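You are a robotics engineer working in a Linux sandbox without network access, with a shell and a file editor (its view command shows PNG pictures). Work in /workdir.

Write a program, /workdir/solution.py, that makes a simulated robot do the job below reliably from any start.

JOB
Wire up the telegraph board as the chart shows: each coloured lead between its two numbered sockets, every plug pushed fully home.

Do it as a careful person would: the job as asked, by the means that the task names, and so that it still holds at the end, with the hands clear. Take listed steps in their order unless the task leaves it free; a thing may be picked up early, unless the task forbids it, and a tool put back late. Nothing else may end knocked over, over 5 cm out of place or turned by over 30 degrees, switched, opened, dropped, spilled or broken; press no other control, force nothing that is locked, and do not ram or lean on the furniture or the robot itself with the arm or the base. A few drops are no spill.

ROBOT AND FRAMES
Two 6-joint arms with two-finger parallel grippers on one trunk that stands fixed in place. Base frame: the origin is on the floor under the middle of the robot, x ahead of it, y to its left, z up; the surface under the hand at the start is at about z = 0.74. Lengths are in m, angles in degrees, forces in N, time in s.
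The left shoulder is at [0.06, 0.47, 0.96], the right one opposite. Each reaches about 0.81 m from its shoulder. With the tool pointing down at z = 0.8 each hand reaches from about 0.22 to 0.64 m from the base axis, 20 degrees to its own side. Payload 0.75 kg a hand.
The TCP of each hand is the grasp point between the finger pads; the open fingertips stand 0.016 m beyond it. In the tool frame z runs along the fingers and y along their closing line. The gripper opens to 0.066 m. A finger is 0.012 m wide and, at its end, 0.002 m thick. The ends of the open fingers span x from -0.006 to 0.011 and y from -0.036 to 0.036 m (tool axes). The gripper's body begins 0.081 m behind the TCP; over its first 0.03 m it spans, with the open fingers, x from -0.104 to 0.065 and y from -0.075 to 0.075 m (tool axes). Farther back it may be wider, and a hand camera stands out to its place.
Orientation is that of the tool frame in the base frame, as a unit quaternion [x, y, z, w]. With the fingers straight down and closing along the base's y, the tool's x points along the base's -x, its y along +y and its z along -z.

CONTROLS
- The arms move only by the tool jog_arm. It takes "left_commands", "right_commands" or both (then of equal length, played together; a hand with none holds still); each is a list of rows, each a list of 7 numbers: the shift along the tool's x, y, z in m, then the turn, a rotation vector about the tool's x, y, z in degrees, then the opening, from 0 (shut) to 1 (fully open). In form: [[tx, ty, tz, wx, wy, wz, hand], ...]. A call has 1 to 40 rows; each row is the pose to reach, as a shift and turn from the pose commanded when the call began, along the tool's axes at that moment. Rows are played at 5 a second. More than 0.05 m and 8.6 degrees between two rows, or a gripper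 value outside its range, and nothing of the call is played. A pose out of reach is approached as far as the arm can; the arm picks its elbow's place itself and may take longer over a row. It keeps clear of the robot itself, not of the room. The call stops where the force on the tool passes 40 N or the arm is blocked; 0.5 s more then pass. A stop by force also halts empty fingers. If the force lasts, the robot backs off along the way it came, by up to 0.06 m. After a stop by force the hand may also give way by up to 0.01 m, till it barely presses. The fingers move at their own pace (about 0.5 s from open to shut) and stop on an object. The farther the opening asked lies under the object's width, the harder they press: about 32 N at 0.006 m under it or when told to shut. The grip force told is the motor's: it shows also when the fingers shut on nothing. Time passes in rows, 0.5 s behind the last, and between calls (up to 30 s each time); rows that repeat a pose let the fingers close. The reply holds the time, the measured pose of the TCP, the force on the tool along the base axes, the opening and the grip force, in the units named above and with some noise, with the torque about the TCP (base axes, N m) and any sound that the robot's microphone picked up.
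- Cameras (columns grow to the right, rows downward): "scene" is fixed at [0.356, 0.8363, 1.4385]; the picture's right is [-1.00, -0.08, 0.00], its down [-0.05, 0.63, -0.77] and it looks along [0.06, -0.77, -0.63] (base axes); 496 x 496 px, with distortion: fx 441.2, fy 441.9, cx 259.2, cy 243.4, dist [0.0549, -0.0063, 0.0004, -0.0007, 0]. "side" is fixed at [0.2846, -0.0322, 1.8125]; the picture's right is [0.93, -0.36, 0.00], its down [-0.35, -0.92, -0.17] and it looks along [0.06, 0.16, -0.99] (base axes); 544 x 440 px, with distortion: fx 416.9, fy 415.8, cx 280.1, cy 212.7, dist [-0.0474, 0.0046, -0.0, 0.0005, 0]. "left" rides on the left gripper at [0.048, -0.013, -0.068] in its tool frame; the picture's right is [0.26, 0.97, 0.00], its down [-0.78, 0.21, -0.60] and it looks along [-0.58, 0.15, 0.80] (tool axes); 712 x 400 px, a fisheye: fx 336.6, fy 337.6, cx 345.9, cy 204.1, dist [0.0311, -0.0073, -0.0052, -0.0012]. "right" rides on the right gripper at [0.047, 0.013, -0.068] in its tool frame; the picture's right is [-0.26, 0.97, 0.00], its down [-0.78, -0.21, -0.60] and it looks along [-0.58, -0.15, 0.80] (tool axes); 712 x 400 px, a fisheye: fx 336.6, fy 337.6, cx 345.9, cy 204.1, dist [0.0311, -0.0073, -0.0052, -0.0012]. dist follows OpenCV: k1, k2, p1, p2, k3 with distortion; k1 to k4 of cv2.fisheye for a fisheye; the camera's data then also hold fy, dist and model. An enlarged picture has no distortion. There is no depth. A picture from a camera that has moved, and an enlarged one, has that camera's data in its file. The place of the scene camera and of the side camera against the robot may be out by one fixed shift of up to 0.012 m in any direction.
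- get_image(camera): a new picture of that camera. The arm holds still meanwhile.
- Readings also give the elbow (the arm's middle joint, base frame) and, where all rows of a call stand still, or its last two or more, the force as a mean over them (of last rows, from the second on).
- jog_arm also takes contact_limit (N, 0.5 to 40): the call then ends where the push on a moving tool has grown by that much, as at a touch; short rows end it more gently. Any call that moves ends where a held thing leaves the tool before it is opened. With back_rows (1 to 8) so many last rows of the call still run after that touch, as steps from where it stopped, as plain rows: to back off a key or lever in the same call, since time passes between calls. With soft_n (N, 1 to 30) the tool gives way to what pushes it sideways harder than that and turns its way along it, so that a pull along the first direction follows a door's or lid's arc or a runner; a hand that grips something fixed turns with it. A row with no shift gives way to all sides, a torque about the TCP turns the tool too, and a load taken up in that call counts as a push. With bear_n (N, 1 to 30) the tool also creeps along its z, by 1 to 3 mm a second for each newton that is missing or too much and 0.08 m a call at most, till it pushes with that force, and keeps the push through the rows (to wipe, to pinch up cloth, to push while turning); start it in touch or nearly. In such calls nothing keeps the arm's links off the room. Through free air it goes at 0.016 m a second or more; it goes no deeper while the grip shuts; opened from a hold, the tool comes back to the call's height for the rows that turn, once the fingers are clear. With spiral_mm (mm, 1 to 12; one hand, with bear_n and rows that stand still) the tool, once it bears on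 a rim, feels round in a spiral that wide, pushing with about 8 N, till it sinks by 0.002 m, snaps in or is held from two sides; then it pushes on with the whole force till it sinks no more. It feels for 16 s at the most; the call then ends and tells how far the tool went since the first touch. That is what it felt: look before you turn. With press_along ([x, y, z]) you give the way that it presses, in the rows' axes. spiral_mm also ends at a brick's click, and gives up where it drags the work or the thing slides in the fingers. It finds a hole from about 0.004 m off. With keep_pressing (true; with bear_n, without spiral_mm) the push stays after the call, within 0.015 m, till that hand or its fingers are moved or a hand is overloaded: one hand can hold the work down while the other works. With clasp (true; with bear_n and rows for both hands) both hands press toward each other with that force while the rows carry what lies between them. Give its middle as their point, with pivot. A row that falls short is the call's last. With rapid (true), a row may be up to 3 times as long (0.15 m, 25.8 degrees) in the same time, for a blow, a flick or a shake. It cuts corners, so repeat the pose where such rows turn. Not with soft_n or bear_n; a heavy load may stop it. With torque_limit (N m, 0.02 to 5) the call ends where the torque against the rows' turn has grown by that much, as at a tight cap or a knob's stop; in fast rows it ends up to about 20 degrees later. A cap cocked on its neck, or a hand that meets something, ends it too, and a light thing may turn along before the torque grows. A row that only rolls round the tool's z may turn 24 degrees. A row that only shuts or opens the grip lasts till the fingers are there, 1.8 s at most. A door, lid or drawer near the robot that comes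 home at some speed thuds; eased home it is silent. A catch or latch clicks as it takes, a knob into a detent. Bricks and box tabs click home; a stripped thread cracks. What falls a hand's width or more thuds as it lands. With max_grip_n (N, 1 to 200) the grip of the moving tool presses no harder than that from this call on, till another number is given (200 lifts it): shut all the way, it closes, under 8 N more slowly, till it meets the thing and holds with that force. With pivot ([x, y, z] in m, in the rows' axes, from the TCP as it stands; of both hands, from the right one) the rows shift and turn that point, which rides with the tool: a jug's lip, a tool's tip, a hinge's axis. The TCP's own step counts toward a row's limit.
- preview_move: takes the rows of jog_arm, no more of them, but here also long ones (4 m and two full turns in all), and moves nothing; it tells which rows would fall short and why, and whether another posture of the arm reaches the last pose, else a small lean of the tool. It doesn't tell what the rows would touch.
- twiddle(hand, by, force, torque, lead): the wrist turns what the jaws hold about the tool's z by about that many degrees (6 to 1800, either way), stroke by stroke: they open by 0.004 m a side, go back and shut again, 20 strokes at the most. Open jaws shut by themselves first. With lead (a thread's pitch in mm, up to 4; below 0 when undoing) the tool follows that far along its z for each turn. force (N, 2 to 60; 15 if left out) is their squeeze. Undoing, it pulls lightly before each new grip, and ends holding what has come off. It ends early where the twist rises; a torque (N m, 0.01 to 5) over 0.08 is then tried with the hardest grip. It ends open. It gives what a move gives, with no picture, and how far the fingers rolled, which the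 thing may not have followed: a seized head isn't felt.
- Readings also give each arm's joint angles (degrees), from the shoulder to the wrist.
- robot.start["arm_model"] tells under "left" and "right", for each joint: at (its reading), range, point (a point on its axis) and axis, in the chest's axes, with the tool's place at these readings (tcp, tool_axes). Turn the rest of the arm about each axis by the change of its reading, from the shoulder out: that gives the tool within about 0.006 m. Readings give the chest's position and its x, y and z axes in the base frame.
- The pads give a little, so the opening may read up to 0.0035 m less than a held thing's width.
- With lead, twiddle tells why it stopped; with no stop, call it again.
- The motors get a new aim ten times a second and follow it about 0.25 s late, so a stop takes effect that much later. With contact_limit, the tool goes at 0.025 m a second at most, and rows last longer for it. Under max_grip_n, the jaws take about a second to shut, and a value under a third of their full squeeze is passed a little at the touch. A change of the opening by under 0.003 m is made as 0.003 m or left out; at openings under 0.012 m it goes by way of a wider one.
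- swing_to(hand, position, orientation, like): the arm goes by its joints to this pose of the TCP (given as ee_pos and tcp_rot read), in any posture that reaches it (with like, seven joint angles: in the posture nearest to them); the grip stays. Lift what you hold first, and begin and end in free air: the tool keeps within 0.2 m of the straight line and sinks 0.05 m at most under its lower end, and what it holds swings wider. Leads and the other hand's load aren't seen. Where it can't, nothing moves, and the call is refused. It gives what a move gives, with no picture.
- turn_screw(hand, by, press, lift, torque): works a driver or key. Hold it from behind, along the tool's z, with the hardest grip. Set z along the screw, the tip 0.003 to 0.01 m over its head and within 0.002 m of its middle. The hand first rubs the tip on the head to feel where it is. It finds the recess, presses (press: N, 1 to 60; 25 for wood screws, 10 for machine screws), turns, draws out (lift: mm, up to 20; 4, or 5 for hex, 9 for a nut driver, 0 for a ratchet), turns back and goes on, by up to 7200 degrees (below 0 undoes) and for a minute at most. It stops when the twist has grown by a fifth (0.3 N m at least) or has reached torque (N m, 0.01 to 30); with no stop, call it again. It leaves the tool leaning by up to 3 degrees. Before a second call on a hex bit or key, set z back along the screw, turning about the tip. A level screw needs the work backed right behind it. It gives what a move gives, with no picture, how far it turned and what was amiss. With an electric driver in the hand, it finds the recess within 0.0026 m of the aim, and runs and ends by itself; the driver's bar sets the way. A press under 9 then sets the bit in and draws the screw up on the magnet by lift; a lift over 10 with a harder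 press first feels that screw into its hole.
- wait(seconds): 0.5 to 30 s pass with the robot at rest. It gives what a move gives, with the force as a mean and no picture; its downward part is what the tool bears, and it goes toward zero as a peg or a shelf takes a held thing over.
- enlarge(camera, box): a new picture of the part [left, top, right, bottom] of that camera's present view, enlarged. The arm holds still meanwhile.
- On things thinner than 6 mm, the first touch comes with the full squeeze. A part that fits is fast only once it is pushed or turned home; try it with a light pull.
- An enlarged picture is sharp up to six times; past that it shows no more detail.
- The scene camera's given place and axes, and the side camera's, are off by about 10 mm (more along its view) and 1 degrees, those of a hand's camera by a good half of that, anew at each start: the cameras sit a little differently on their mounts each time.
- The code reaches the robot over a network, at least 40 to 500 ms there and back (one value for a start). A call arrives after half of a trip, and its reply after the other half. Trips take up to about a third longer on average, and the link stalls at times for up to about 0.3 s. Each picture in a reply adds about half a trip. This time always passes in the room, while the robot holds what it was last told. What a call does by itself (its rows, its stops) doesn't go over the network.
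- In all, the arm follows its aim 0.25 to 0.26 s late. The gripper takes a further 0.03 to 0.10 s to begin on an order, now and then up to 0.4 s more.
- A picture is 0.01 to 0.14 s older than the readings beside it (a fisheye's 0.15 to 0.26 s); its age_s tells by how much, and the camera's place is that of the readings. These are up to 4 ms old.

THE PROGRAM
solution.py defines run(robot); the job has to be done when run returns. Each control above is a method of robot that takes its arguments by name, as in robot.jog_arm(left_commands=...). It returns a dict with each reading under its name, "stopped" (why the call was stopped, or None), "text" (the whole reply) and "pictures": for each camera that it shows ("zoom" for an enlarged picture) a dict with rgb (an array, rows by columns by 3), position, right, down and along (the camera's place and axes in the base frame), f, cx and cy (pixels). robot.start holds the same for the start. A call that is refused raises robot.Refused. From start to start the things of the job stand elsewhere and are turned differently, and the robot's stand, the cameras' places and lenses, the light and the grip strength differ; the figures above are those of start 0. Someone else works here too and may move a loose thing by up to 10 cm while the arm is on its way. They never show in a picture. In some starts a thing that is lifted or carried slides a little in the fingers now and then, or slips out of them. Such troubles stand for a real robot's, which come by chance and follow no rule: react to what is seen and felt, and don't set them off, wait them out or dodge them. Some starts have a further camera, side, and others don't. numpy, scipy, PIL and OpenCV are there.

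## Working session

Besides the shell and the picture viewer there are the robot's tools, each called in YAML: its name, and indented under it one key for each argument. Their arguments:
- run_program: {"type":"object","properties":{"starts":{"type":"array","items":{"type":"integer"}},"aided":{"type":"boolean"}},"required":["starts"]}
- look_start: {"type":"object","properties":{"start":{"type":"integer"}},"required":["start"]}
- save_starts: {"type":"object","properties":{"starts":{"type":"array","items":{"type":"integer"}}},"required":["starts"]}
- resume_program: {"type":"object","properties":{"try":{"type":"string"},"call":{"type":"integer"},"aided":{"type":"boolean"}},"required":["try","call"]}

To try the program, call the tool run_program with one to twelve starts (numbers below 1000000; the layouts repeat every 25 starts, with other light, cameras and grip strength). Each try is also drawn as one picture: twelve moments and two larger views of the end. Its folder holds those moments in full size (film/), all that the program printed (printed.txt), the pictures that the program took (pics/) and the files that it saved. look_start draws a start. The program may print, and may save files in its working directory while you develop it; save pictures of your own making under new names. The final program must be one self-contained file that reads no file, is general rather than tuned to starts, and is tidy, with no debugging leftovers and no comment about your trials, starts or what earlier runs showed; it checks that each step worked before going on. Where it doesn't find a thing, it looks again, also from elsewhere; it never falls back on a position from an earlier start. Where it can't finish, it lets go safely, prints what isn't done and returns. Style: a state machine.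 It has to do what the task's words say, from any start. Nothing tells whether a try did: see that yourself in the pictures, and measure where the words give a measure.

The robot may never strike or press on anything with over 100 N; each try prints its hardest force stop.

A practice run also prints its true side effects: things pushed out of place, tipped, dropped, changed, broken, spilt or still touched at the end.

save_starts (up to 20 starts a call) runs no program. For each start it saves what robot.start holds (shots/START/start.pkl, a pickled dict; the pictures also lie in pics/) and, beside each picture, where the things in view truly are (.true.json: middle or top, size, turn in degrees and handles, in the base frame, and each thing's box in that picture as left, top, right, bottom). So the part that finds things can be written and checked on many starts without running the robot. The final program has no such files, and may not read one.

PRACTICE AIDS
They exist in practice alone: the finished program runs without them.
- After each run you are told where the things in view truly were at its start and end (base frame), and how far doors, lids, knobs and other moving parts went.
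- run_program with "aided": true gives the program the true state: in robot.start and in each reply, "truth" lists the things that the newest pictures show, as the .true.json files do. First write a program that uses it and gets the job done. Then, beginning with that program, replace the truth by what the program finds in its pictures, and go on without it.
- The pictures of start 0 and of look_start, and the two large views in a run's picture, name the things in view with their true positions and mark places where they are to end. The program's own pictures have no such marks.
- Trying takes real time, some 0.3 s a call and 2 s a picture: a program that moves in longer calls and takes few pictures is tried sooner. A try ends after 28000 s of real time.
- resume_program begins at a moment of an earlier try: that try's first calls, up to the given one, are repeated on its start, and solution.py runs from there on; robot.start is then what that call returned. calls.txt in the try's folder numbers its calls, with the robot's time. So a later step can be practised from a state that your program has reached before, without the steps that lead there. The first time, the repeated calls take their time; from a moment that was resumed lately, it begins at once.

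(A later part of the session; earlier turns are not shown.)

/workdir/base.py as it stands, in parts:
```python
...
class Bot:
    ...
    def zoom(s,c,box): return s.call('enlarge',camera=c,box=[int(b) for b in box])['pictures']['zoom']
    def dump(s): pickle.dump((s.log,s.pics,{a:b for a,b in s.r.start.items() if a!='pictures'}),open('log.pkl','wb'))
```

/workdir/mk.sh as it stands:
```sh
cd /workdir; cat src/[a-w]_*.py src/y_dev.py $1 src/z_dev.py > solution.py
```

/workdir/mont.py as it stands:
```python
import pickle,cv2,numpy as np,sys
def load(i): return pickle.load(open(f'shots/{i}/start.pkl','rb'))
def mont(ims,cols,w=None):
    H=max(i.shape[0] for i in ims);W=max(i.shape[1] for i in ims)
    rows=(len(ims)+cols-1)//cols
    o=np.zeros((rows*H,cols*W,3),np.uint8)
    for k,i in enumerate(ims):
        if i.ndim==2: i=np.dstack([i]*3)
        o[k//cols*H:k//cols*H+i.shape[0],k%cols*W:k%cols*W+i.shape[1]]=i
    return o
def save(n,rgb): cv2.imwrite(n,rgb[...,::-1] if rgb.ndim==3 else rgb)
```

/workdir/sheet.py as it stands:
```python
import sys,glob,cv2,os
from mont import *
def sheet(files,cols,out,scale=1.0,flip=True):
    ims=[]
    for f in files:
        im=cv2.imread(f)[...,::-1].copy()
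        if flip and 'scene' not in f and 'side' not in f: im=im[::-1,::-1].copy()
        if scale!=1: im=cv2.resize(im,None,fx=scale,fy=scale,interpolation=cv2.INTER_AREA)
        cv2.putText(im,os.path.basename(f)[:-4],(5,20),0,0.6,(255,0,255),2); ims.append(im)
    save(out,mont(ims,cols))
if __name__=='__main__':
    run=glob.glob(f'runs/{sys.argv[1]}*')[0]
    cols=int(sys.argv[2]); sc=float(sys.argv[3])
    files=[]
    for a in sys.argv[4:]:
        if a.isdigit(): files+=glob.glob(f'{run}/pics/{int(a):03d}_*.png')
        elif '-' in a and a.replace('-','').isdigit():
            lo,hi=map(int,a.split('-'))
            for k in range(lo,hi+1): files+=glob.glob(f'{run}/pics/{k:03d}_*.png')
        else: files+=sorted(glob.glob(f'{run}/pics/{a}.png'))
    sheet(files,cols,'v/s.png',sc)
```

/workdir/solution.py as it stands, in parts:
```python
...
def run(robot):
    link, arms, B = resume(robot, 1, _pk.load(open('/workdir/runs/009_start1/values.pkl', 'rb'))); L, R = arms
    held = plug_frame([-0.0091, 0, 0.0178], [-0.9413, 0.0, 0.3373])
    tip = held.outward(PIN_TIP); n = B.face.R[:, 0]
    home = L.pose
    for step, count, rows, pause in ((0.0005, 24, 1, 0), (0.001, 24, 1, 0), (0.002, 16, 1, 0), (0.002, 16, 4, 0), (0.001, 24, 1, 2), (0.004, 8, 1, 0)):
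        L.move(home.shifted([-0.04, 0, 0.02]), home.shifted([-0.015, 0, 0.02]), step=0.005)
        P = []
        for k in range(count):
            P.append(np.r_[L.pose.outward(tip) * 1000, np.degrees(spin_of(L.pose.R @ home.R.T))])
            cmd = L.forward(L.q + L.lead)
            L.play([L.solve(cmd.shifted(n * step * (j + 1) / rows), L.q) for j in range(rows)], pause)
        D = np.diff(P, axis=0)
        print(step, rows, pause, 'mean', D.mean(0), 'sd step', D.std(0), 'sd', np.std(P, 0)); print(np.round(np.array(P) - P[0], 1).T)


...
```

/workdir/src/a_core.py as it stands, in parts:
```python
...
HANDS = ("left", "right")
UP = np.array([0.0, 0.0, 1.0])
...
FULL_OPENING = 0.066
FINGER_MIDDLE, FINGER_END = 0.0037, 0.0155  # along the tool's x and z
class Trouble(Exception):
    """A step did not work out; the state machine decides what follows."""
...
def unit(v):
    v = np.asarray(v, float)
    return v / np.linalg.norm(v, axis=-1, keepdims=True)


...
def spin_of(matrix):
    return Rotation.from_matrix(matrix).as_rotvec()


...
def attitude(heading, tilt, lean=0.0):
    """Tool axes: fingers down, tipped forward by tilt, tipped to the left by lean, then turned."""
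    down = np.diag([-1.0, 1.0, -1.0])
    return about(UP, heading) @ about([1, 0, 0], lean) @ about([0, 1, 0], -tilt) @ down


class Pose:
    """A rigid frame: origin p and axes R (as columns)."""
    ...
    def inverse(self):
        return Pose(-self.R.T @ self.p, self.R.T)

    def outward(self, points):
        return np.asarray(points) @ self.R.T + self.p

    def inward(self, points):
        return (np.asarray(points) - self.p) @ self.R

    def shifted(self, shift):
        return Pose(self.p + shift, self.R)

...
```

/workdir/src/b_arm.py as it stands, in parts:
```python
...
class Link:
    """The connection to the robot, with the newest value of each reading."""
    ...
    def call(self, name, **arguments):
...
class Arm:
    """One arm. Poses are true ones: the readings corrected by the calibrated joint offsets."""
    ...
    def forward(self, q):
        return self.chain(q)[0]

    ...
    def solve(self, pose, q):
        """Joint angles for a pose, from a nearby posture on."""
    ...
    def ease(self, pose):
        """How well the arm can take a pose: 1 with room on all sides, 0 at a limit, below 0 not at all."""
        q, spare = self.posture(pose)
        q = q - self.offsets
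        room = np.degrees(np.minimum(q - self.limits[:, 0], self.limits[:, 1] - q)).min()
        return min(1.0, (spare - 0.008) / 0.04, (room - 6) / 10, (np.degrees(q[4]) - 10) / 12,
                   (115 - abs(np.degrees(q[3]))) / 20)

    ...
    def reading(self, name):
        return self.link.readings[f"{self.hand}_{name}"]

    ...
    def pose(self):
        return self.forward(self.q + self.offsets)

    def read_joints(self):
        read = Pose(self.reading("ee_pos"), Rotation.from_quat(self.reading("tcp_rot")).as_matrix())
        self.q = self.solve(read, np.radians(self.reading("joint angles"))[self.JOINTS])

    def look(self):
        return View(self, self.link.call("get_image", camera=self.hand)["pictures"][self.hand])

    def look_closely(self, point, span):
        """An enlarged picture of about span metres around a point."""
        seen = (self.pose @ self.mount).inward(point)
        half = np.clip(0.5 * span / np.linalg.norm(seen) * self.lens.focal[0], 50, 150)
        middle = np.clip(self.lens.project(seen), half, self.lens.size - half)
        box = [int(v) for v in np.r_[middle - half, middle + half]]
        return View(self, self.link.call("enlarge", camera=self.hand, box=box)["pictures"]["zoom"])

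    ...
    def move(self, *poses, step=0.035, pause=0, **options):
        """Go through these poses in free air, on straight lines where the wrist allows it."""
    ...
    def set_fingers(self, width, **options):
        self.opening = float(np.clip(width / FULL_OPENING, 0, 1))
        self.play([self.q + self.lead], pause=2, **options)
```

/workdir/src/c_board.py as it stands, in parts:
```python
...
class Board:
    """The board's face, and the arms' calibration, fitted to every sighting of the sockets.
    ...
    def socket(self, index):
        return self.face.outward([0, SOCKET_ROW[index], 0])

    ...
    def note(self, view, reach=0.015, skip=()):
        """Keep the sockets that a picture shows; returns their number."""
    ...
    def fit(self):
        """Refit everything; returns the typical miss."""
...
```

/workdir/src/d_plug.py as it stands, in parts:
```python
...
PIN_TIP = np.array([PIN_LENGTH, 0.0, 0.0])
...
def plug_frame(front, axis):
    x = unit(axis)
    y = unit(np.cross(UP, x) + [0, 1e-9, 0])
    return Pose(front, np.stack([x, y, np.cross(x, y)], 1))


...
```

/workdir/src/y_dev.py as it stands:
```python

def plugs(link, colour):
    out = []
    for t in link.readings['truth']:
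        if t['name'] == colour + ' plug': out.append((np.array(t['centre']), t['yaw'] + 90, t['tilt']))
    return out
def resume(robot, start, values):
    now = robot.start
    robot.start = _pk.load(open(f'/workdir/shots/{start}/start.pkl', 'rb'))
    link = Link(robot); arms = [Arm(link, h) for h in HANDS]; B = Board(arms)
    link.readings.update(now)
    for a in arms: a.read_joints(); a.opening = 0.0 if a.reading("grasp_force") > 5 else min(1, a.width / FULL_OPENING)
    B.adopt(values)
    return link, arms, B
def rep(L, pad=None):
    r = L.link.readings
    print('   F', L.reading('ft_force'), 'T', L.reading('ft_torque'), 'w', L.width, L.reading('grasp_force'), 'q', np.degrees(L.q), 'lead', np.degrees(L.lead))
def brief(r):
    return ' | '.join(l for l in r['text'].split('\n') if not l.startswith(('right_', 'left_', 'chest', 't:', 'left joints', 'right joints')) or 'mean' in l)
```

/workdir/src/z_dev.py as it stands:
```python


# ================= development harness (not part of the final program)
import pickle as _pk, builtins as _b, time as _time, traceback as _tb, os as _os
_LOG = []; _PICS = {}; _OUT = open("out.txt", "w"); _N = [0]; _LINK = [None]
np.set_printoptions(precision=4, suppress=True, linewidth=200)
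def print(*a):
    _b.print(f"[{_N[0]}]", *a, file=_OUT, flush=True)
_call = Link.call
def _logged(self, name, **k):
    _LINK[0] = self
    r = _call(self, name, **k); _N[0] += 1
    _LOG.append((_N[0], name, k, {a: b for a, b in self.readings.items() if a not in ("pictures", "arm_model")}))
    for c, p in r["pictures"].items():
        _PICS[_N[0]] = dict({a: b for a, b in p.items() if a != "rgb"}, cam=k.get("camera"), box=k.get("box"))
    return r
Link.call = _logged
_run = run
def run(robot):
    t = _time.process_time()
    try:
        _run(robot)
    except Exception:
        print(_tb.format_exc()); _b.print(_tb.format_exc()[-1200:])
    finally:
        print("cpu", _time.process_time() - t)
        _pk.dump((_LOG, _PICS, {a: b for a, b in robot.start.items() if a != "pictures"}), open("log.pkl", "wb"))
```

```bash
cd /workdir; cat runs/013_start1/out.txt
```

```text
[25] 0.0005 1 0 mean [ 0.5771 -0.0241 -0.0277 -0.0055 -0.0009 -0.0019] sd step [0.4144 0.4728 0.4699 0.0423 0.0568 0.0674] sd [4.0669 0.6198 0.5648 0.075  0.0568 0.0409]
[25] [[ 0.  -0.1  1.1  1.2  1.2  2.2  2.3  3.5  3.9  4.9  5.7  6.1  7.4  7.5  7.8  8.7  8.8  9.2  9.5 10.3 10.9 11.8 12.4 13.3]
 [ 0.   0.3  1.1  1.1  1.1  0.4  0.4 -0.3  0.2  0.2  0.5  0.9  1.   1.1  0.7  0.2  0.   0.7  0.2 -0.5 -0.1 -1.  -0.9 -0.6]
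 [ 0.  -1.2 -1.6 -1.8 -1.8 -2.  -2.  -1.3 -1.3 -0.6 -0.4 -0.2 -0.8 -0.8 -0.1 -0.8 -0.8 -1.2 -0.4 -0.5 -0.8 -0.7 -0.8 -0.6]
 [ 0.   0.1  0.1  0.1  0.1  0.  -0.   0.  -0.   0.  -0.  -0.  -0.  -0.  -0.  -0.  -0.  -0.  -0.  -0.1 -0.1 -0.1 -0.1 -0.1]
 [ 0.   0.   0.1  0.1  0.1  0.1 -0.   0.1 -0.  -0.  -0.   0.1  0.1  0.1  0.1  0.1  0.1  0.1 -0.  -0.  -0.  -0.  -0.  -0. ]
 [ 0.  -0.1  0.   0.   0.  -0.1  0.  -0.1 -0.  -0.1 -0.  -0.  -0.  -0.  -0.  -0.  -0.  -0.  -0.  -0.  -0.  -0.  -0.  -0. ]]
[50] 0.001 1 0 mean [ 0.9605 -0.0758 -0.0142  0.0038 -0.0012 -0.0013] sd step [0.5399 0.4347 0.5661 0.0209 0.0016 0.0597] sd [6.6703 0.577  0.4446 0.0308 0.0089 0.0611]
[50] [[ 0.   0.4  1.9  2.4  3.7  5.2  5.2  6.7  7.2  8.7 10.6 11.7 12.1 12.7 13.5 14.8 15.3 15.9 16.9 18.8 19.3 19.8 20.5 22.1]
 [ 0.   0.1  0.1 -0.3 -1.5 -1.  -1.  -0.8 -1.1 -0.5 -0.3  0.1 -0.6 -1.1 -0.6 -1.4 -1.1 -1.5 -1.5 -1.6 -1.3 -1.2 -1.5 -1.7]
 [ 0.  -0.2 -0.6 -0.9  0.1 -0.4 -0.4 -1.  -0.2 -0.4  0.4  0.2 -1.2 -1.4 -0.9 -0.6 -0.3 -0.3 -0.4 -0.2 -0.5 -1.2 -0.2 -0.3]
 [ 0.  -0.  -0.   0.1  0.1  0.1  0.1  0.1  0.1  0.1  0.1  0.1  0.1  0.1  0.1  0.1  0.1  0.1  0.1  0.1  0.1  0.1  0.1  0.1]
 [ 0.  -0.  -0.  -0.  -0.  -0.  -0.  -0.  -0.  -0.  -0.  -0.  -0.  -0.  -0.  -0.  -0.  -0.  -0.  -0.  -0.  -0.  -0.  -0. ]
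 [ 0.  -0.  -0.   0.1  0.   0.   0.1  0.1  0.1  0.1  0.1  0.1  0.1  0.1 -0.  -0.  -0.  -0.  -0.  -0.  -0.  -0.   0.1 -0. ]]
[67] 0.002 1 0 mean [ 2.0362  0.0056 -0.1117 -0.0022 -0.0031 -0.004 ] sd step [0.6378 0.6374 0.62   0.0077 0.0415 0.0405] sd [9.5004 0.698  0.5638 0.0128 0.0555 0.0417]
[67] [[ 0.   1.4  4.   5.9  7.8 10.6 12.2 15.2 16.9 18.2 20.8 22.  24.5 26.1 29.2 30.5]
 [ 0.  -0.1  0.   0.7  1.   1.2 -0.   1.3  1.9  1.9  1.8  0.5  0.7  0.5  0.1  0.1]
 [ 0.  -1.4 -1.7 -0.8 -0.9 -0.7 -0.9 -0.1 -0.2 -0.8 -1.4 -2.  -1.5 -0.9 -0.8 -1.7]
 [ 0.  -0.  -0.  -0.  -0.  -0.  -0.  -0.  -0.  -0.  -0.  -0.  -0.  -0.  -0.  -0. ]
 [ 0.  -0.  -0.   0.1  0.1  0.1  0.1 -0.  -0.  -0.  -0.  -0.  -0.  -0.  -0.  -0. ]
 [ 0.   0.  -0.  -0.  -0.  -0.  -0.   0.1  0.1 -0.  -0.  -0.  -0.  -0.1 -0.1 -0.1]]
[84] 0.002 4 0 mean [ 2.0739  0.0169 -0.028   0.0173  0.0282  0.0145] sd step [0.6633 0.5667 0.552  0.1084 0.1114 0.1455] sd [9.7168 0.588  0.461  0.0884 0.1603 0.1743]
[84] [[ 0.   2.2  4.5  6.8  9.  10.2 13.2 15.2 16.3 18.6 20.8 23.7 25.7 28.8 29.4 31.1]
 [ 0.  -0.4  0.3 -0.2  0.6  1.4  1.   0.6  0.7  1.   0.8 -0.5 -0.7 -0.  -0.1  0.3]
 [ 0.  -0.   0.1  0.8  0.6 -0.2 -0.6 -0.5 -0.5 -0.5  0.3 -0.2 -0.4  0.3  0.8 -0.4]
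 [ 0.   0.1  0.1  0.   0.3  0.3  0.1  0.1  0.3  0.3  0.1  0.1  0.2  0.2  0.1  0.3]
 [ 0.  -0.  -0.   0.1  0.5  0.5  0.3  0.3  0.4  0.4  0.3  0.3  0.3  0.3  0.3  0.4]
 [ 0.   0.   0.  -0.1  0.4  0.4  0.5  0.5  0.4  0.2  0.3  0.3  0.3  0.3  0.3  0.2]]
[109] 0.001 1 2 mean [ 0.9513 -0.1058 -0.0378 -0.0002  0.0037 -0.007 ] sd step [0.5289 0.4551 0.6077 0.0474 0.061  0.0412] sd [6.5477 0.8018 0.5014 0.0485 0.0478 0.0561]
[109] [[ 0.   1.4  2.4  4.   4.   5.4  5.9  6.4  7.7  8.2  8.8 10.3 11.1 12.8 13.3 13.8 15.2 15.9 17.8 18.9 19.4 20.7 20.7 21.9]
 [ 0.  -0.5 -1.2 -0.8 -0.8 -0.4 -1.1 -0.7 -1.2 -0.7 -1.3 -2.1 -1.5 -1.9 -2.6 -2.3 -2.2 -2.  -2.2 -2.3 -2.1 -2.7 -2.7 -2.4]
 [ 0.  -1.3 -0.2 -1.7 -1.7 -0.9 -0.8 -1.  -1.4 -1.2 -0.7 -0.9 -0.1 -0.3 -0.3 -0.   0.1 -0.7 -0.5 -0.3 -0.8 -0.6 -0.6 -0.9]
 [ 0.   0.   0.   0.   0.   0.   0.  -0.  -0.  -0.  -0.1 -0.1 -0.1  0.  -0.1 -0.1  0.   0.  -0.  -0.  -0.  -0.  -0.  -0. ]
 [ 0.   0.1 -0.   0.1  0.1 -0.  -0.  -0.  -0.   0.1 -0.  -0.  -0.  -0.  -0.  -0.  -0.  -0.  -0.  -0.  -0.  -0.  -0.   0.1]
 [ 0.  -0.1 -0.1 -0.1 -0.1 -0.1 -0.1 -0.  -0.  -0.  -0.  -0.  -0.2 -0.1 -0.2 -0.2 -0.1 -0.1 -0.2 -0.2 -0.2 -0.2 -0.2 -0.2]]
[118] 0.004 1 0 mean [ 3.9994 -0.1947 -0.1361  0.0088  0.0105  0.0102] sd step [0.4137 0.6392 0.6449 0.0737 0.0401 0.0713] sd [9.0774 0.5566 0.3993 0.0565 0.0323 0.0419]
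[118] [[ 0.   3.9  7.4 11.4 15.7 19.4 23.2 28. ]
 [ 0.  -0.7 -1.9 -1.4 -0.7 -1.1 -1.2 -1.4]
 [ 0.  -0.1 -0.7 -0.6  0.1 -1.  -0.3 -1. ]
 [ 0.   0.1  0.1 -0.  -0.  -0.   0.1  0.1]
 [ 0.   0.1  0.1  0.1  0.1  0.1  0.1  0.1]
 [ 0.   0.   0.  -0.   0.1 -0.  -0.   0.1]]
[118] cpu 1.085115737
```

```bash
cd /workdir; cat >> src/y_dev.py <<'E'
def shift(L, v, **o):
    cmd = L.forward(L.q + L.lead); v = L.forward(L.q).R @ L.pose.R.T @ v
    r = L.link.call('jog_arm', **{L.hand + '_commands': [[*map(float, cmd.R.T @ v), 0, 0, 0, L.opening]]}, **o)
    L.read_joints(); L.lead = L.solve(cmd.shifted(v), L.q) - L.q
    if r['stopped']: L.lead = np.zeros(6)
    extra = [l for l in brief(r).split(' | ') if 'mean' not in l and l]
    if extra: print(extra)
    return r
E
cat > src/x_exp.py <<'E'
def run(robot):
    link, arms, B = resume(robot, 1, _pk.load(open('/workdir/runs/009_start1/values.pkl', 'rb'))); L, R = arms
    held = plug_frame([-0.0091, 0, 0.0178], [-0.9413, 0.0, 0.3373])
    tip = held.outward(PIN_TIP); n = B.face.R[:, 0]
    S = Pose(B.socket(4), B.face.R)
    want = S @ held.inverse()
    L.move(want.shifted(-0.05 * n), want.shifted(-0.032 * n), step=0.006)
    for k in range(40):
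        e = S.inward(L.pose.outward(tip))
        F = np.array(L.reading('ft_force'))
        print('tip', e * 1000, 'F', F, 'lead', np.degrees(L.lead), 'rot', np.degrees(spin_of(L.pose.R @ want.R.T)))
        if e[0] > -0.004 and k % 3 == 0:
            L.look_closely(L.pose.outward(held.p), 0.05); print(plugs(link, 'red')[1])
        if F[0] < -32 or e[0] > 0.018: break
        if shift(L, S.R @ np.r_[0.002, -np.clip(0.6 * e[1:], -0.0015, 0.0015)])['stopped']: break
    L.look_closely(L.pose.outward(held.p), 0.05); print(plugs(link, 'red')[1])
    L.opening = 0.4; shift(L, -0.01 * n); rep(L)
    L.look_closely(L.pose.outward(held.p), 0.05); print(plugs(link, 'red')[1])
    L.move(L.pose.shifted([-0.01, 0, 0.04]), pause=2)
    L.look_closely(B.socket(4), 0.06); print(plugs(link, 'red'))
E
sh mk.sh src/x_exp.py
```

```text
(no output)
```

resume_program:
  try: "010_start1"
  call: 60
  aided: true

```text
start 1: the program ran to its end; ended at 96 s after 0 calls; force stops 0; side effects: wire red lead b is still touched; picture: runs/014_start1/film.png
truly, at the start (base frame, m): red lead middle [0.328, 0.242, 0.743]; red plug middle [0.432, 0.286, 0.746], turned -82.0 degrees; red plug middle [0.44, 0.23, 0.746], turned -82.0 degrees; blue lead middle [0.388, -0.189, 0.743]; blue plug middle [0.498, -0.159, 0.746], turned -89.0 degrees; blue plug middle [0.499, -0.215, 0.746], turned -89.0 degrees; green lead middle [0.337, 0.103, 0.743]; green plug middle [0.45, 0.096, 0.746], turned -108.0 degrees; green plug middle [0.433, 0.042, 0.746], turned -108.0 degrees; yellow lead middle [0.391, 0.336, 0.743]; yellow plug middle [0.5, 0.36, 0.746], turned -88.0 degrees; yellow plug middle [0.502, 0.304, 0.746], turned -88.0 degrees; white lead middle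 [0.367, -0.011, 0.743]; white plug middle [0.48, -0.013, 0.746], turned -105.0 degrees; white plug middle [0.465, -0.067, 0.746], turned -105.0 degrees
truly, at the end (base frame, m): red lead middle [0.358, 0.177, 0.752]; red plug middle [0.434, 0.285, 0.746], turned -58.0 degrees; red plug middle [0.49, 0.126, 0.778], turned -90.0 degrees; blue lead middle [0.388, -0.189, 0.743]; blue plug middle [0.498, -0.159, 0.746], turned -89.0 degrees; blue plug middle [0.499, -0.215, 0.746], turned -89.0 degrees; green lead middle [0.337, 0.103, 0.743]; green plug middle [0.45, 0.096, 0.746], turned -108.0 degrees; green plug middle [0.433, 0.042, 0.746], turned -108.0 degrees; yellow lead middle [0.391, 0.336, 0.743]; yellow plug middle [0.5, 0.36, 0.746], turned -88.0 degrees; yellow plug middle [0.502, 0.304, 0.746], turned -88.0 degrees; white lead middle [0.367, -0.011, 0.743]; white plug middle [0.48, -0.013, 0.746], turned -105.0 degrees; white plug middle [0.465, -0.067, 0.746], turned -105.0 degrees; wiring chart middle [0.815, 0.207, 0.873], turned -80.0 degrees
Traceback (most recent call last):
  File "solution.py", line 676, in run
    _run(robot)
    ~~~~^^^^^^^
  File "solution.py", line 641, in run
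    L.move(want.shifted(-0.05 * n), want.shifted(-0.032 * n), step=0.006)
    ~~~~~~^^^^^^^^^^^^^^^^^^^^^^^^^^^^^^^^^^^^^^^^^^^^^^^^^^^^^^^^^^^^^^^
  File "solution.py", line 336, in move
    raise Trouble(f"a pose is out of the {self.hand} arm's reach")
<run_path>.Trouble: a pose is out of the left arm's reach
```

```bash
cd /workdir; cat runs/014_start1/out.txt;  python sheet.py 014 4 0.45 '07[7-9]*_zoom' '0[89]*_zoom' '1*_zoom'
```

```text
[0] Traceback (most recent call last):
  File "solution.py", line 676, in run
    _run(robot)
    ~~~~^^^^^^^
  File "solution.py", line 641, in run
    L.move(want.shifted(-0.05 * n), want.shifted(-0.032 * n), step=0.006)
    ~~~~~~^^^^^^^^^^^^^^^^^^^^^^^^^^^^^^^^^^^^^^^^^^^^^^^^^^^^^^^^^^^^^^^
  File "solution.py", line 336, in move
    raise Trouble(f"a pose is out of the {self.hand} arm's reach")
<run_path>.Trouble: a pose is out of the left arm's reach

[0] cpu 0.013297573000000007Traceback (most recent call last):
  File "/workdir/sheet.py", line 21, in <module>
    sheet(files,cols,'v/s.png',sc)
    ~~~~~^^^^^^^^^^^^^^^^^^^^^^^^^
  File "/workdir/sheet.py", line 10, in sheet
    save(out,mont(ims,cols))
             ~~~~^^^^^^^^^^
  File "/workdir/mont.py", line 4, in mont
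    H=max(i.shape[0] for i in ims);W=max(i.shape[1] for i in ims)
ValueError: max() iterable argument is empty
```

View /workdir/v/s.png

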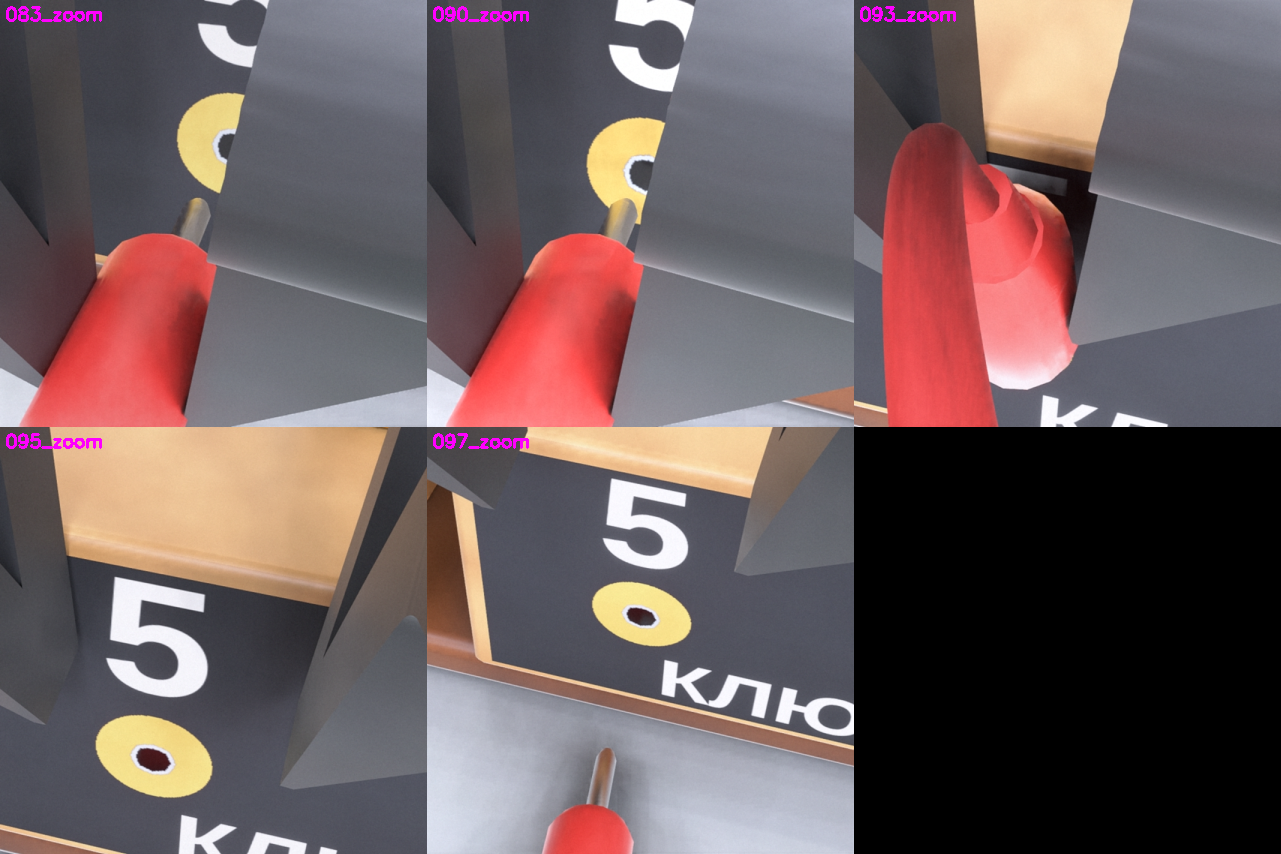

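```bash
cd /workdir; sed -i 's|held = plug_frame(\[-0.0091, 0, 0.0178\], \[-0.9413, 0.0, 0.3373\])|x = unit([-0.9413, 0.0, 0.3373]); held = Pose([-0.0091, 0, 0.0178], np.stack([x, [0, 1, 0], np.cross(x, [0, 1, 0])], 1))|' src/x_exp.py; sh mk.sh src/x_exp.py
```

```text
(no output)
```

resume_program:
  try: "010_start1"
  call: 60
  aided: true

```text
start 1: the program ran to its end; ended at 126 s after 44 calls; force stops 0; side effects: none; picture: runs/015_start1/film.png
truly, at the start (base frame, m): red lead middle [0.328, 0.242, 0.743]; red plug middle [0.432, 0.286, 0.746], turned -82.0 degrees; red plug middle [0.44, 0.23, 0.746], turned -82.0 degrees; blue lead middle [0.388, -0.189, 0.743]; blue plug middle [0.498, -0.159, 0.746], turned -89.0 degrees; blue plug middle [0.499, -0.215, 0.746], turned -89.0 degrees; green lead middle [0.337, 0.103, 0.743]; green plug middle [0.45, 0.096, 0.746], turned -108.0 degrees; green plug middle [0.433, 0.042, 0.746], turned -108.0 degrees; yellow lead middle [0.391, 0.336, 0.743]; yellow plug middle [0.5, 0.36, 0.746], turned -88.0 degrees; yellow plug middle [0.502, 0.304, 0.746], turned -88.0 degrees; white lead middle [0.367, -0.011, 0.743]; white plug middle [0.48, -0.013, 0.746], turned -105.0 degrees; white plug middle [0.465, -0.067, 0.746], turned -105.0 degrees
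truly, at the end (base frame, m): red lead middle [0.387, 0.162, 0.752]; red plug middle [0.434, 0.285, 0.746], turned -47.0 degrees; red plug middle [0.532, 0.126, 0.776], turned -90.0 degrees; blue lead middle [0.388, -0.189, 0.743]; blue plug middle [0.498, -0.159, 0.746], turned -89.0 degrees; blue plug middle [0.499, -0.215, 0.746], turned -89.0 degrees; green lead middle [0.337, 0.103, 0.743]; green plug middle [0.45, 0.096, 0.746], turned -108.0 degrees; green plug middle [0.433, 0.042, 0.746], turned -108.0 degrees; yellow lead middle [0.391, 0.336, 0.743]; yellow plug middle [0.5, 0.36, 0.746], turned -88.0 degrees; yellow plug middle [0.502, 0.304, 0.746], turned -88.0 degrees; white lead middle [0.367, -0.011, 0.743]; white plug middle [0.48, -0.013, 0.746], turned -105.0 degrees; white plug middle [0.465, -0.067, 0.746], turned -105.0 degrees; wiring chart middle [0.815, 0.207, 0.873], turned -80.0 degrees
```

```bash
cd /workdir; cat runs/015_start1/out.txt;  python sheet.py 015 4 0.45 '07[7-9]*_zoom' '0[89]*_zoom' '1*_zoom'
```

```text
[1] tip [-17.571   -0.4739  -1.9634] F [-7.9  7.1  1.1] lead [-0.0056 -0.0066  0.4     0.      0.      0.    ] rot [ 0.2225  0.4071 -0.0152]
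[2] tip [-15.365   -0.5676  -1.4546] F [-7.6  6.6  1.3] lead [-0.0148 -0.1441  0.5157  0.0076  0.018  -0.0195] rot [ 0.2195  0.4046 -0.0214]
[3] tip [-13.4565   1.0456  -1.0426] F [-8.1  6.7  1. ] lead [ 0.0873 -0.0247  0.1684  0.0529  0.2623 -0.0099] rot [ 0.2176  0.398  -0.0227]
[4] tip [-11.4544  -0.7562  -0.6389] F [-7.4  7.8  1.6] lead [-0.0018 -0.1842  0.4361  0.0387  0.1352 -0.0578] rot [ 0.2142  0.4001 -0.0324]
[5] tip [-9.6494 -0.6018  0.2714] F [-8.2  7.4  1.4] lead [-0.0281 -0.1197  0.4178  0.0142  0.1005  0.0581] rot [ 0.231   0.3964 -0.1507]
[6] tip [-7.942  -0.5932 -0.1221] F [-7.4  6.9  2.4] lead [-0.0772 -0.1443  0.4097  0.0342  0.1178 -0.0098] rot [ 0.2293  0.3938 -0.1537]
[7] tip [-5.6353 -0.1845  0.3884] F [-7.6  6.5  1.6] lead [-0.047  -0.1288  0.4689  0.0026  0.0559  0.0578] rot [ 0.2265  0.39   -0.1592]
[8] tip [-3.2262  0.0793 -0.4041] F [-8.2  6.6  1.9] lead [-0.0116 -0.236   0.5539  0.0135  0.071  -0.0346] rot [ 0.205   0.3871 -0.05  ]
[9] tip [-1.6239 -0.2711  0.8042] F [-7.8  8.6  1.4] lead [-0.0515 -0.0999  0.4922 -0.0144  0.0055  0.077 ] rot [ 0.2216  0.3851 -0.1699]
[10] tip [0.9835 0.4914 0.914 ] F [-7.8  7.   1.7] lead [ 0.0343 -0.0614  0.54   -0.0469 -0.0682  0.0869] rot [ 0.1995  0.3812 -0.0621]
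[11] (array([0.518, 0.127, 0.778]), 0.0, 89)
[12] tip [2.1919 0.3495 0.1204] F [-8.2  7.   0.8] lead [ 0.0004  0.0586  0.2463 -0.0051  0.1031  0.0985] rot [ 0.2181  0.3781 -0.1762]
[13] tip [ 2.7566 -0.8279 -0.0429] F [-9.1  7.2  1.1] lead [-0.1845  0.0432  0.2956  0.0064 -0.139  -0.0546] rot [ 0.3289  0.4948 -0.1646]
[14] tip [ 4.3339 -0.9792 -0.3941] F [-10.2   8.    2. ] lead [-0.2221 -0.04    0.4178 -0.1474 -0.2526  0.1322] rot [ 0.3439  0.6227 -0.2813]
[15] (array([0.521, 0.126, 0.777]), 0.0, 89)
[16] tip [ 5.2086 -1.1351 -0.4442] F [-11.7   8.5   2.3] lead [-0.341  -0.0497  0.4078 -0.213  -0.3537 -0.0538] rot [ 0.3227  0.7354 -0.1735]
[17] tip [ 6.377  -0.8039 -0.4011] F [-10.    8.    2.3] lead [-0.4319 -0.0839  0.4586 -0.2139 -0.5538 -0.1154] rot [ 0.4333  0.8474 -0.1603]
[18] tip [ 8.5946 -1.0783 -0.6796] F [-11.6   9.1   1.9] lead [-0.4306 -0.1878  0.5454 -0.3158 -0.4357  0.0407] rot [ 0.3378  0.8414 -0.2963]
[19] (array([0.526, 0.126, 0.777]), 0.0, 88)
[20] tip [ 9.2692 -0.9338 -0.7296] F [-13.1   8.9   2.4] lead [-0.5426 -0.1519  0.4079 -0.3583 -0.4578 -0.1739] rot [ 0.3169  0.9537 -0.1872]
[21] tip [ 9.7908 -0.9894 -0.684 ] F [-12.2   7.8   2.9] lead [-0.7377 -0.028   0.0323 -0.0657 -0.2543 -0.3619] rot [ 0.4685  0.8406 -0.3941]
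[22] tip [10.4397 -0.8021 -0.5824] F [-14.5  10.7   2.9] lead [-0.8047  0.018  -0.0544 -0.261  -0.3799 -0.3068] rot [ 0.4664  1.0635 -0.4   ]
[23] (array([0.527, 0.126, 0.777]), 0.0, 88)
[24] tip [11.0777 -1.0323 -0.896 ] F [-17.6  12.1   2.8] lead [-0.9401 -0.0809  0.0715 -0.3438 -0.6906 -0.4682] rot [ 0.5576  1.2914 -0.276 ]
[25] tip [12.521  -0.8945 -0.7017] F [-19.2  12.9   3.9] lead [-0.9599 -0.1887  0.2876 -0.5823 -0.9749 -0.4261] rot [ 0.5328  1.5336 -0.1705]
[26] tip [12.7583 -0.8745 -0.8134] F [-19.5  13.4   4.1] lead [-1.0975 -0.1734  0.2128 -0.6503 -1.1898 -0.5081] rot [ 0.6439  1.76   -0.1579]
[27] (array([0.529, 0.126, 0.777]), 0.0, 88)
[28] ['heard: snap']
[28] tip [14.5944 -0.9577 -1.0521] F [-19.   12.4   4.6] lead [-1.1627 -0.2115  0.0904 -0.5092 -0.9512 -0.4709] rot [ 0.6816  1.6427 -0.3855]
[29] tip [14.7312 -0.9378 -1.1642] F [-22.   13.8   4.8] lead [-1.3089 -0.2025 -0.0165 -0.5637 -1.1319 -0.5782] rot [ 0.7929  1.8693 -0.3727]
[30] tip [15.2629 -1.219  -1.1829] F [-25.   15.3   5.4] lead [-1.4451 -0.2963  0.0918 -0.66   -1.4289 -0.6285] rot [ 0.901   2.114  -0.3607]
[31] (array([0.532, 0.126, 0.777]), 0.0, 88)
[32] tip [15.3372 -1.2745 -1.2314] F [-24.8  15.6   5.3] lead [-1.5981 -0.1851 -0.2583 -0.6812 -1.3024 -0.7016] rot [ 0.9197  2.225  -0.4757]
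[33] tip [15.3752 -1.3517 -1.3397] F [-27.1  16.4   5. ] lead [-1.7558 -0.1715 -0.3987 -0.7465 -1.431  -0.5949] rot [ 1.07    2.4491 -0.688 ]
[34] tip [15.4123 -1.3793 -1.6502] F [-29.5  16.8   6.3] lead [-1.9212 -0.1972 -0.5175 -0.791  -1.5591 -0.6255] rot [ 1.2011  2.6747 -0.7874]
[35] (array([0.532, 0.126, 0.776]), 0.0, 88)
[36] tip [15.4766 -1.4001 -1.71  ] F [-29.2  16.3   4.4] lead [-2.112  -0.1698 -0.7634 -0.7109 -1.5457 -0.7724] rot [ 1.3326  2.7879 -0.885 ]
[37] tip [15.4864 -1.42   -1.9679] F [-31.4  17.4   4.7] lead [-2.2208 -0.2167 -0.8341 -0.9701 -1.7049 -0.749 ] rot [ 1.328   3.1423 -0.8899]
[38] tip [15.6633 -1.5106 -2.4797] F [-32.9  19.2   5. ] lead [-2.3354 -0.4454 -0.603  -1.2325 -2.1339 -0.6853] rot [ 1.4387  3.5947 -0.8822]
[39] (array([0.532, 0.126, 0.776]), 0.0, 89)
[40] (array([0.532, 0.126, 0.776]), 0.0, 89)
[41]    F [5.0, -10.7, -1.0] T [0.22, 0.08, 0.27] w 0.0265 0.0 q [ 40.5203  49.8369  65.4503 -15.9432  52.2196  46.1121] lead [-1.7826 -1.4202  1.1899 -0.7354 -0.4611 -0.5908]
[42] (array([0.532, 0.126, 0.776]), 0.0, 90)
[44] [(array([0.434, 0.285, 0.746]), 43.0, 90), (array([0.532, 0.126, 0.776]), 0.0, 90)]
[44] cpu 0.6636269140000001
```

View /workdir/v/s.png

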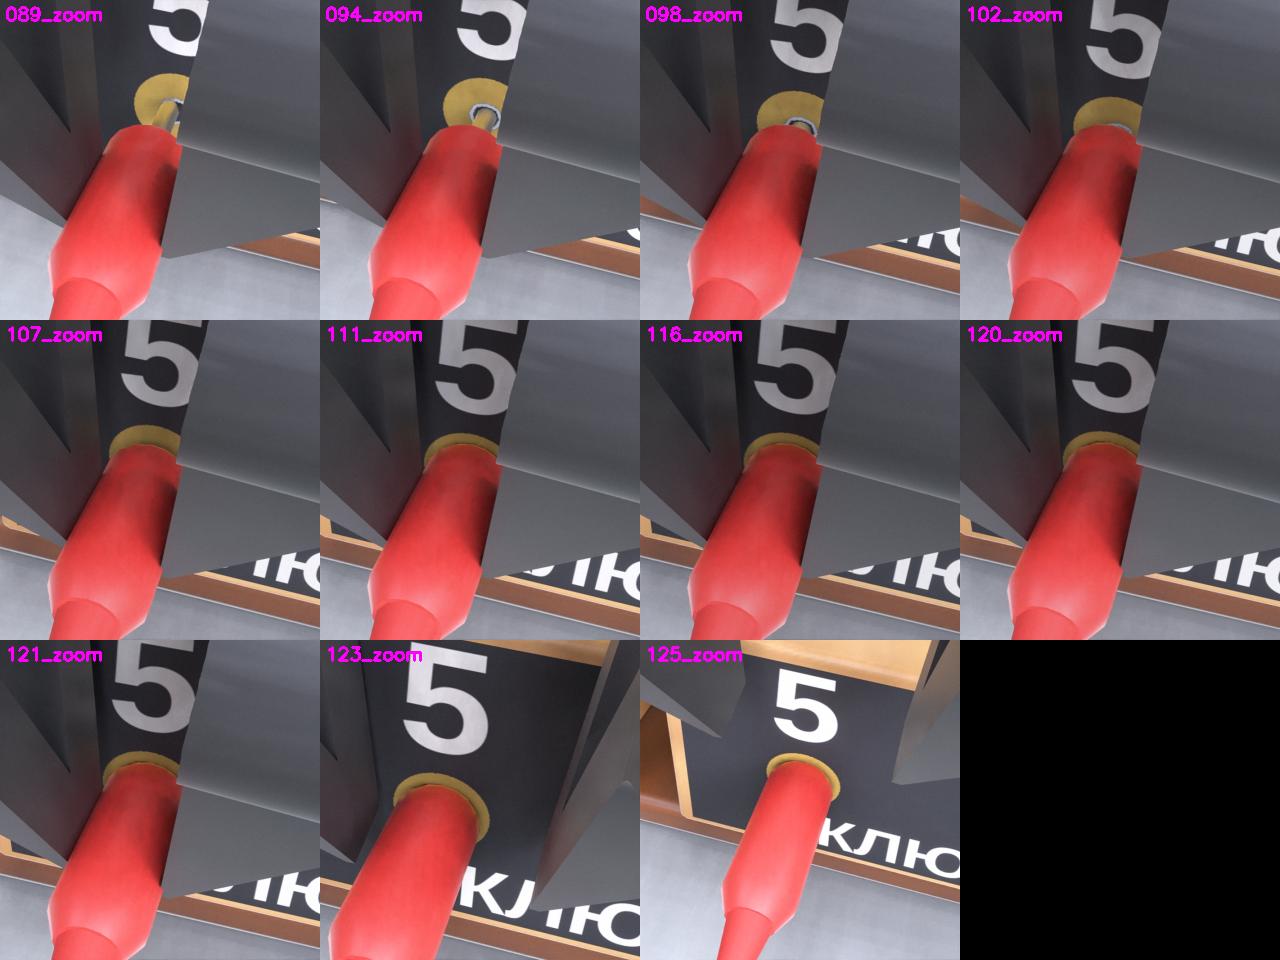

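```bash
cd /workdir; cat > src/x_exp.py <<'E'
def run(robot):
    link, arms, B = resume(robot, 1, _pk.load(open('/workdir/runs/009_start1/values.pkl', 'rb'))); L, R = arms
    c = _pk.load(open('/workdir/shots/1/start.pkl', 'rb'))['pictures']['scene']
    def snap(arm, half=70):
        v = arm.pose.outward([0, 0, -0.07]) - c['position']; u = c['cx'] + c['f'] * (v @ c['right']) / (v @ c['along']); w = c['cy'] + c['f'] * (v @ c['down']) / (v @ c['along'])
        u, w = np.clip([u, w], half, 496 - half)
        link.call('enlarge', camera='scene', box=[int(u - half), int(w - half), int(u + half), int(w + half)])
    snap(L, 55)
    R.set_fingers(0.012)
    R.move(Pose([0.40, -0.25, 0.95], attitude(0, 0, -45)), pause=2); snap(R, 110)
    R.move(Pose([0.40, -0.25, 0.95], attitude(-90, -45, 0)), pause=2); snap(R, 110)
    R.set_fingers(0.066); snap(R, 110)
E
sh mk.sh src/x_exp.py; tail -8 runs/015_start1/calls.txt
```

```text
97 121.9 s jog_arm
98 122.7 s jog_arm
99 122.8 s enlarge
100 123.0 s enlarge
101 124.3 s jog_arm
102 124.4 s enlarge
103 125.9 s jog_arm
104 126.0 s enlarge
```

resume_program:
  try: "015_start1"
  call: 99

```text
start 1: the program ran to its end; ended at 135 s after 8 calls; force stops 0; side effects: wire red lead b is still touched; picture: runs/016_start1/film.png
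truly, at the start (base frame, m): red lead middle [0.328, 0.242, 0.743]; red plug middle [0.432, 0.286, 0.746], turned -82.0 degrees; red plug middle [0.44, 0.23, 0.746], turned -82.0 degrees; blue lead middle [0.388, -0.189, 0.743]; blue plug middle [0.498, -0.159, 0.746], turned -89.0 degrees; blue plug middle [0.499, -0.215, 0.746], turned -89.0 degrees; green lead middle [0.337, 0.103, 0.743]; green plug middle [0.45, 0.096, 0.746], turned -108.0 degrees; green plug middle [0.433, 0.042, 0.746], turned -108.0 degrees; yellow lead middle [0.391, 0.336, 0.743]; yellow plug middle [0.5, 0.36, 0.746], turned -88.0 degrees; yellow plug middle [0.502, 0.304, 0.746], turned -88.0 degrees; white lead middle [0.367, -0.011, 0.743]; white plug middle [0.48, -0.013, 0.746], turned -105.0 degrees; white plug middle [0.465, -0.067, 0.746], turned -105.0 degrees
truly, at the end (base frame, m): red lead middle [0.387, 0.162, 0.752]; red plug middle [0.434, 0.285, 0.746], turned -47.0 degrees; red plug middle [0.532, 0.126, 0.776], turned -90.0 degrees; blue lead middle [0.388, -0.189, 0.743]; blue plug middle [0.498, -0.159, 0.746], turned -89.0 degrees; blue plug middle [0.499, -0.215, 0.746], turned -89.0 degrees; green lead middle [0.337, 0.103, 0.743]; green plug middle [0.45, 0.096, 0.746], turned -108.0 degrees; green plug middle [0.433, 0.042, 0.746], turned -108.0 degrees; yellow lead middle [0.391, 0.336, 0.743]; yellow plug middle [0.5, 0.36, 0.746], turned -88.0 degrees; yellow plug middle [0.502, 0.304, 0.746], turned -88.0 degrees; white lead middle [0.367, -0.011, 0.743]; white plug middle [0.48, -0.013, 0.746], turned -105.0 degrees; white plug middle [0.465, -0.067, 0.746], turned -105.0 degrees; wiring chart middle [0.815, 0.207, 0.873], turned -80.0 degrees
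```

```bash
cd /workdir; cat runs/016_start1/out.txt; python - <<'E'
import glob
from sheet import *
f=sorted(glob.glob('runs/016_start1/pics/*zoom.png'))[-4:]
sheet(f,2,'v/s.png',1.0,False)
E
```

```text
[8] cpu 0.13369096700000005
```

View /workdir/v/s.png

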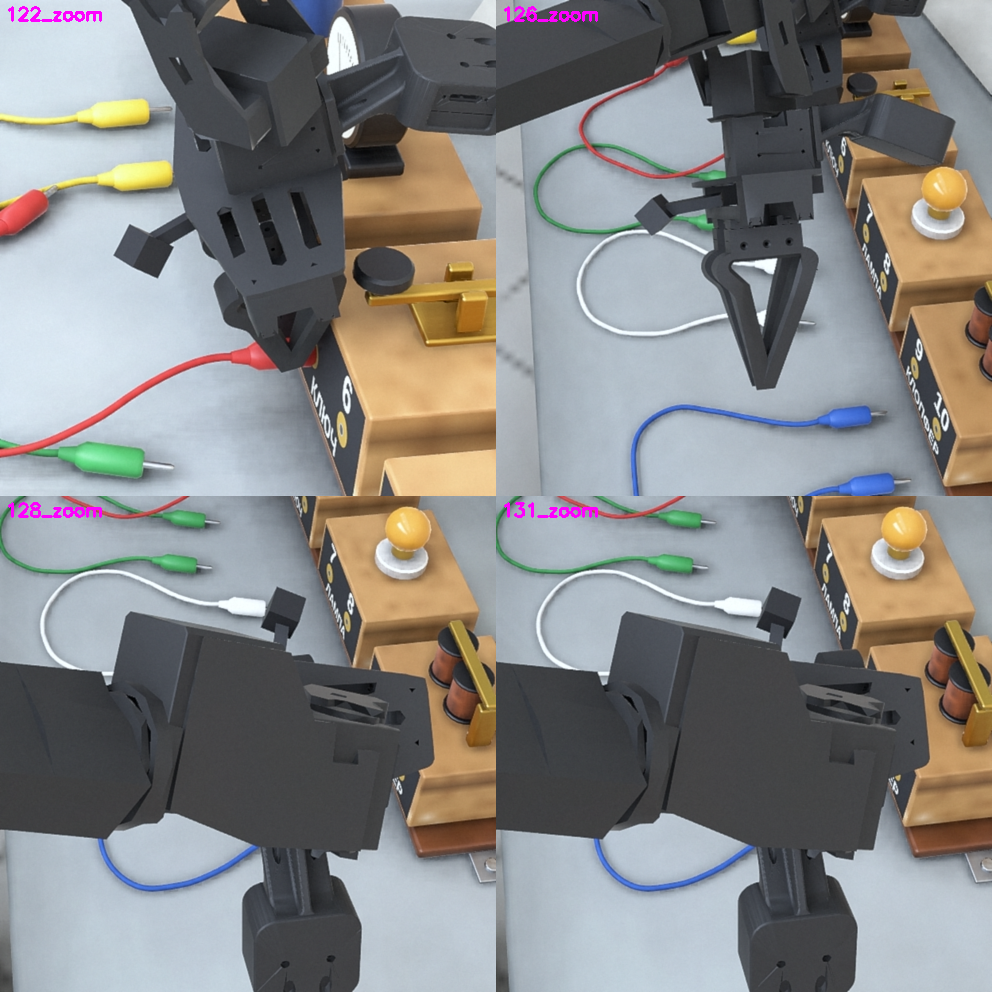

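```bash
cd /workdir; cat > src/x_exp.py <<'E'
def park(arm):
    arm.move(Pose([0.33, arm.side * 0.45, 1.0], attitude(0, 0)))
def calibrate(board, arm):
    s = arm.side
    arm.set_fingers(FULL_OPENING)
    for p, R in (([0.32, 0.04 + 0.08 * s, 0.97], attitude(8 if s < 0 else 0, 35)), ([0.30, 0.04 + 0.08 * s, 1.0], attitude(10, 45))):
        arm.move(Pose(p, R), pause=2)
        n = board.note(arm.look()); print('first', n)
        if n: break
    board.fit()
    for x, y, z, h, t, l in ((0.37,0.10,0.90,-25,30,10),(0.44,0.06,0.83,20,35,0),(0.45,0.18,0.84,-30,12,-15),(0.36,0.22,0.86,-5,30,15),
                             (0.44,0.30,0.84,-40,22,0),(0.45,0.27,0.86,15,20,15),(0.40,0.15,0.95,-60,15,0),(0.40,0.12,0.88,45,20,-10)):
        if s < 0: y = y - 0.04
        arm.move(Pose([x, s * y, z], attitude(s * h, t, s * l)), pause=2)
        n = board.note(arm.look(), 0.02); print(n, board.fit())
    print(board.values[:4], np.degrees(arm.offsets), arm.mount.p)
def vantage(arm, target, distance):
    for tilt in (-15, -5, 5, 15, 25, 35):
        for h in (0, -20, -40, -60):
            R = attitude(h * arm.side, tilt)
            eye = arm.mount.p + distance * unit(np.array([FINGER_MIDDLE, 0, FINGER_END]) - arm.mount.p)
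            pose = Pose(target - R @ eye, R)
            if arm.ease(pose) > 0.3 and (pose.outward([-0.104, 0, -0.081])[2] > 0.9): return pose
    raise Trouble('no vantage')
TAGS = {}
def tag(*a): TAGS[_N[0]] = a
def run(robot):
    link = Link(robot); arms = L, R = [Arm(link, h) for h in HANDS]; B = Board(arms)
    truth = {(t['name'], tuple(t['centre'])): t for t in robot.start['truth'] if 'plug' in t['name']}
    rng = np.random.default_rng(int(abs(L.reading('ee_pos')[0]) * 1e4))
    def close_ups(arm):
        for t in link.readings['truth']:
            if 'plug' in t['name']: truth[t['name'], tuple(t['centre'])] = t
        mine = [t for t in truth.values() if t['centre'][1] * arm.side > -0.02]
        mine.sort(key=lambda t: rng.random() - ('white' in t['name']))
        for t in mine[:2]:
            c = np.array(t['centre']); h = t['yaw'] + 90
            arm.set_fingers(FULL_OPENING)
            arm.move(vantage(arm, c, 0.19), pause=2); arm.look(); tag('look', t); arm.look_closely(c, 0.09); tag('lookzoom', t)
            Rg = attitude(h, 28); g = Pose(c - Rg @ [FINGER_MIDDLE, 0, 0.0128] + 0.025 * UP, Rg)
            if arm.ease(g) > 0.1 and c[0] < 0.49:
                arm.opening = 0.45; arm.move(g.shifted(0.04 * UP), g, pause=2); arm.look_closely(c, 0.06); tag('pre', t)
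                arm.move(g.shifted(0.08 * UP))
    park(L); calibrate(B, R)
    for y in (0.0, -0.14, -0.28):
        R.move(vantage(R, np.array([0.43, y, 0.746]), 0.28), pause=2); R.look(); tag('survey', y)
    close_ups(R)
    park(R); calibrate(B, L)
    L.move(Pose([0.38, 0.17, 1.0], attitude(0, 55)), pause=2); L.look(); tag('chart', 0)
    L.move(Pose([0.46, 0.17, 1.02], attitude(0, 40)), pause=2); L.look(); tag('chart', 1)
    for y in (0.42, 0.28, 0.14):
        L.move(vantage(L, np.array([0.43, y, 0.746]), 0.28), pause=2); L.look(); tag('survey', y)
    close_ups(L)
    _pk.dump((B.values, TAGS, list(truth.values())), open('state.pkl', 'wb'))
E
sh mk.sh src/x_exp.py
```

```text
(no output)
```

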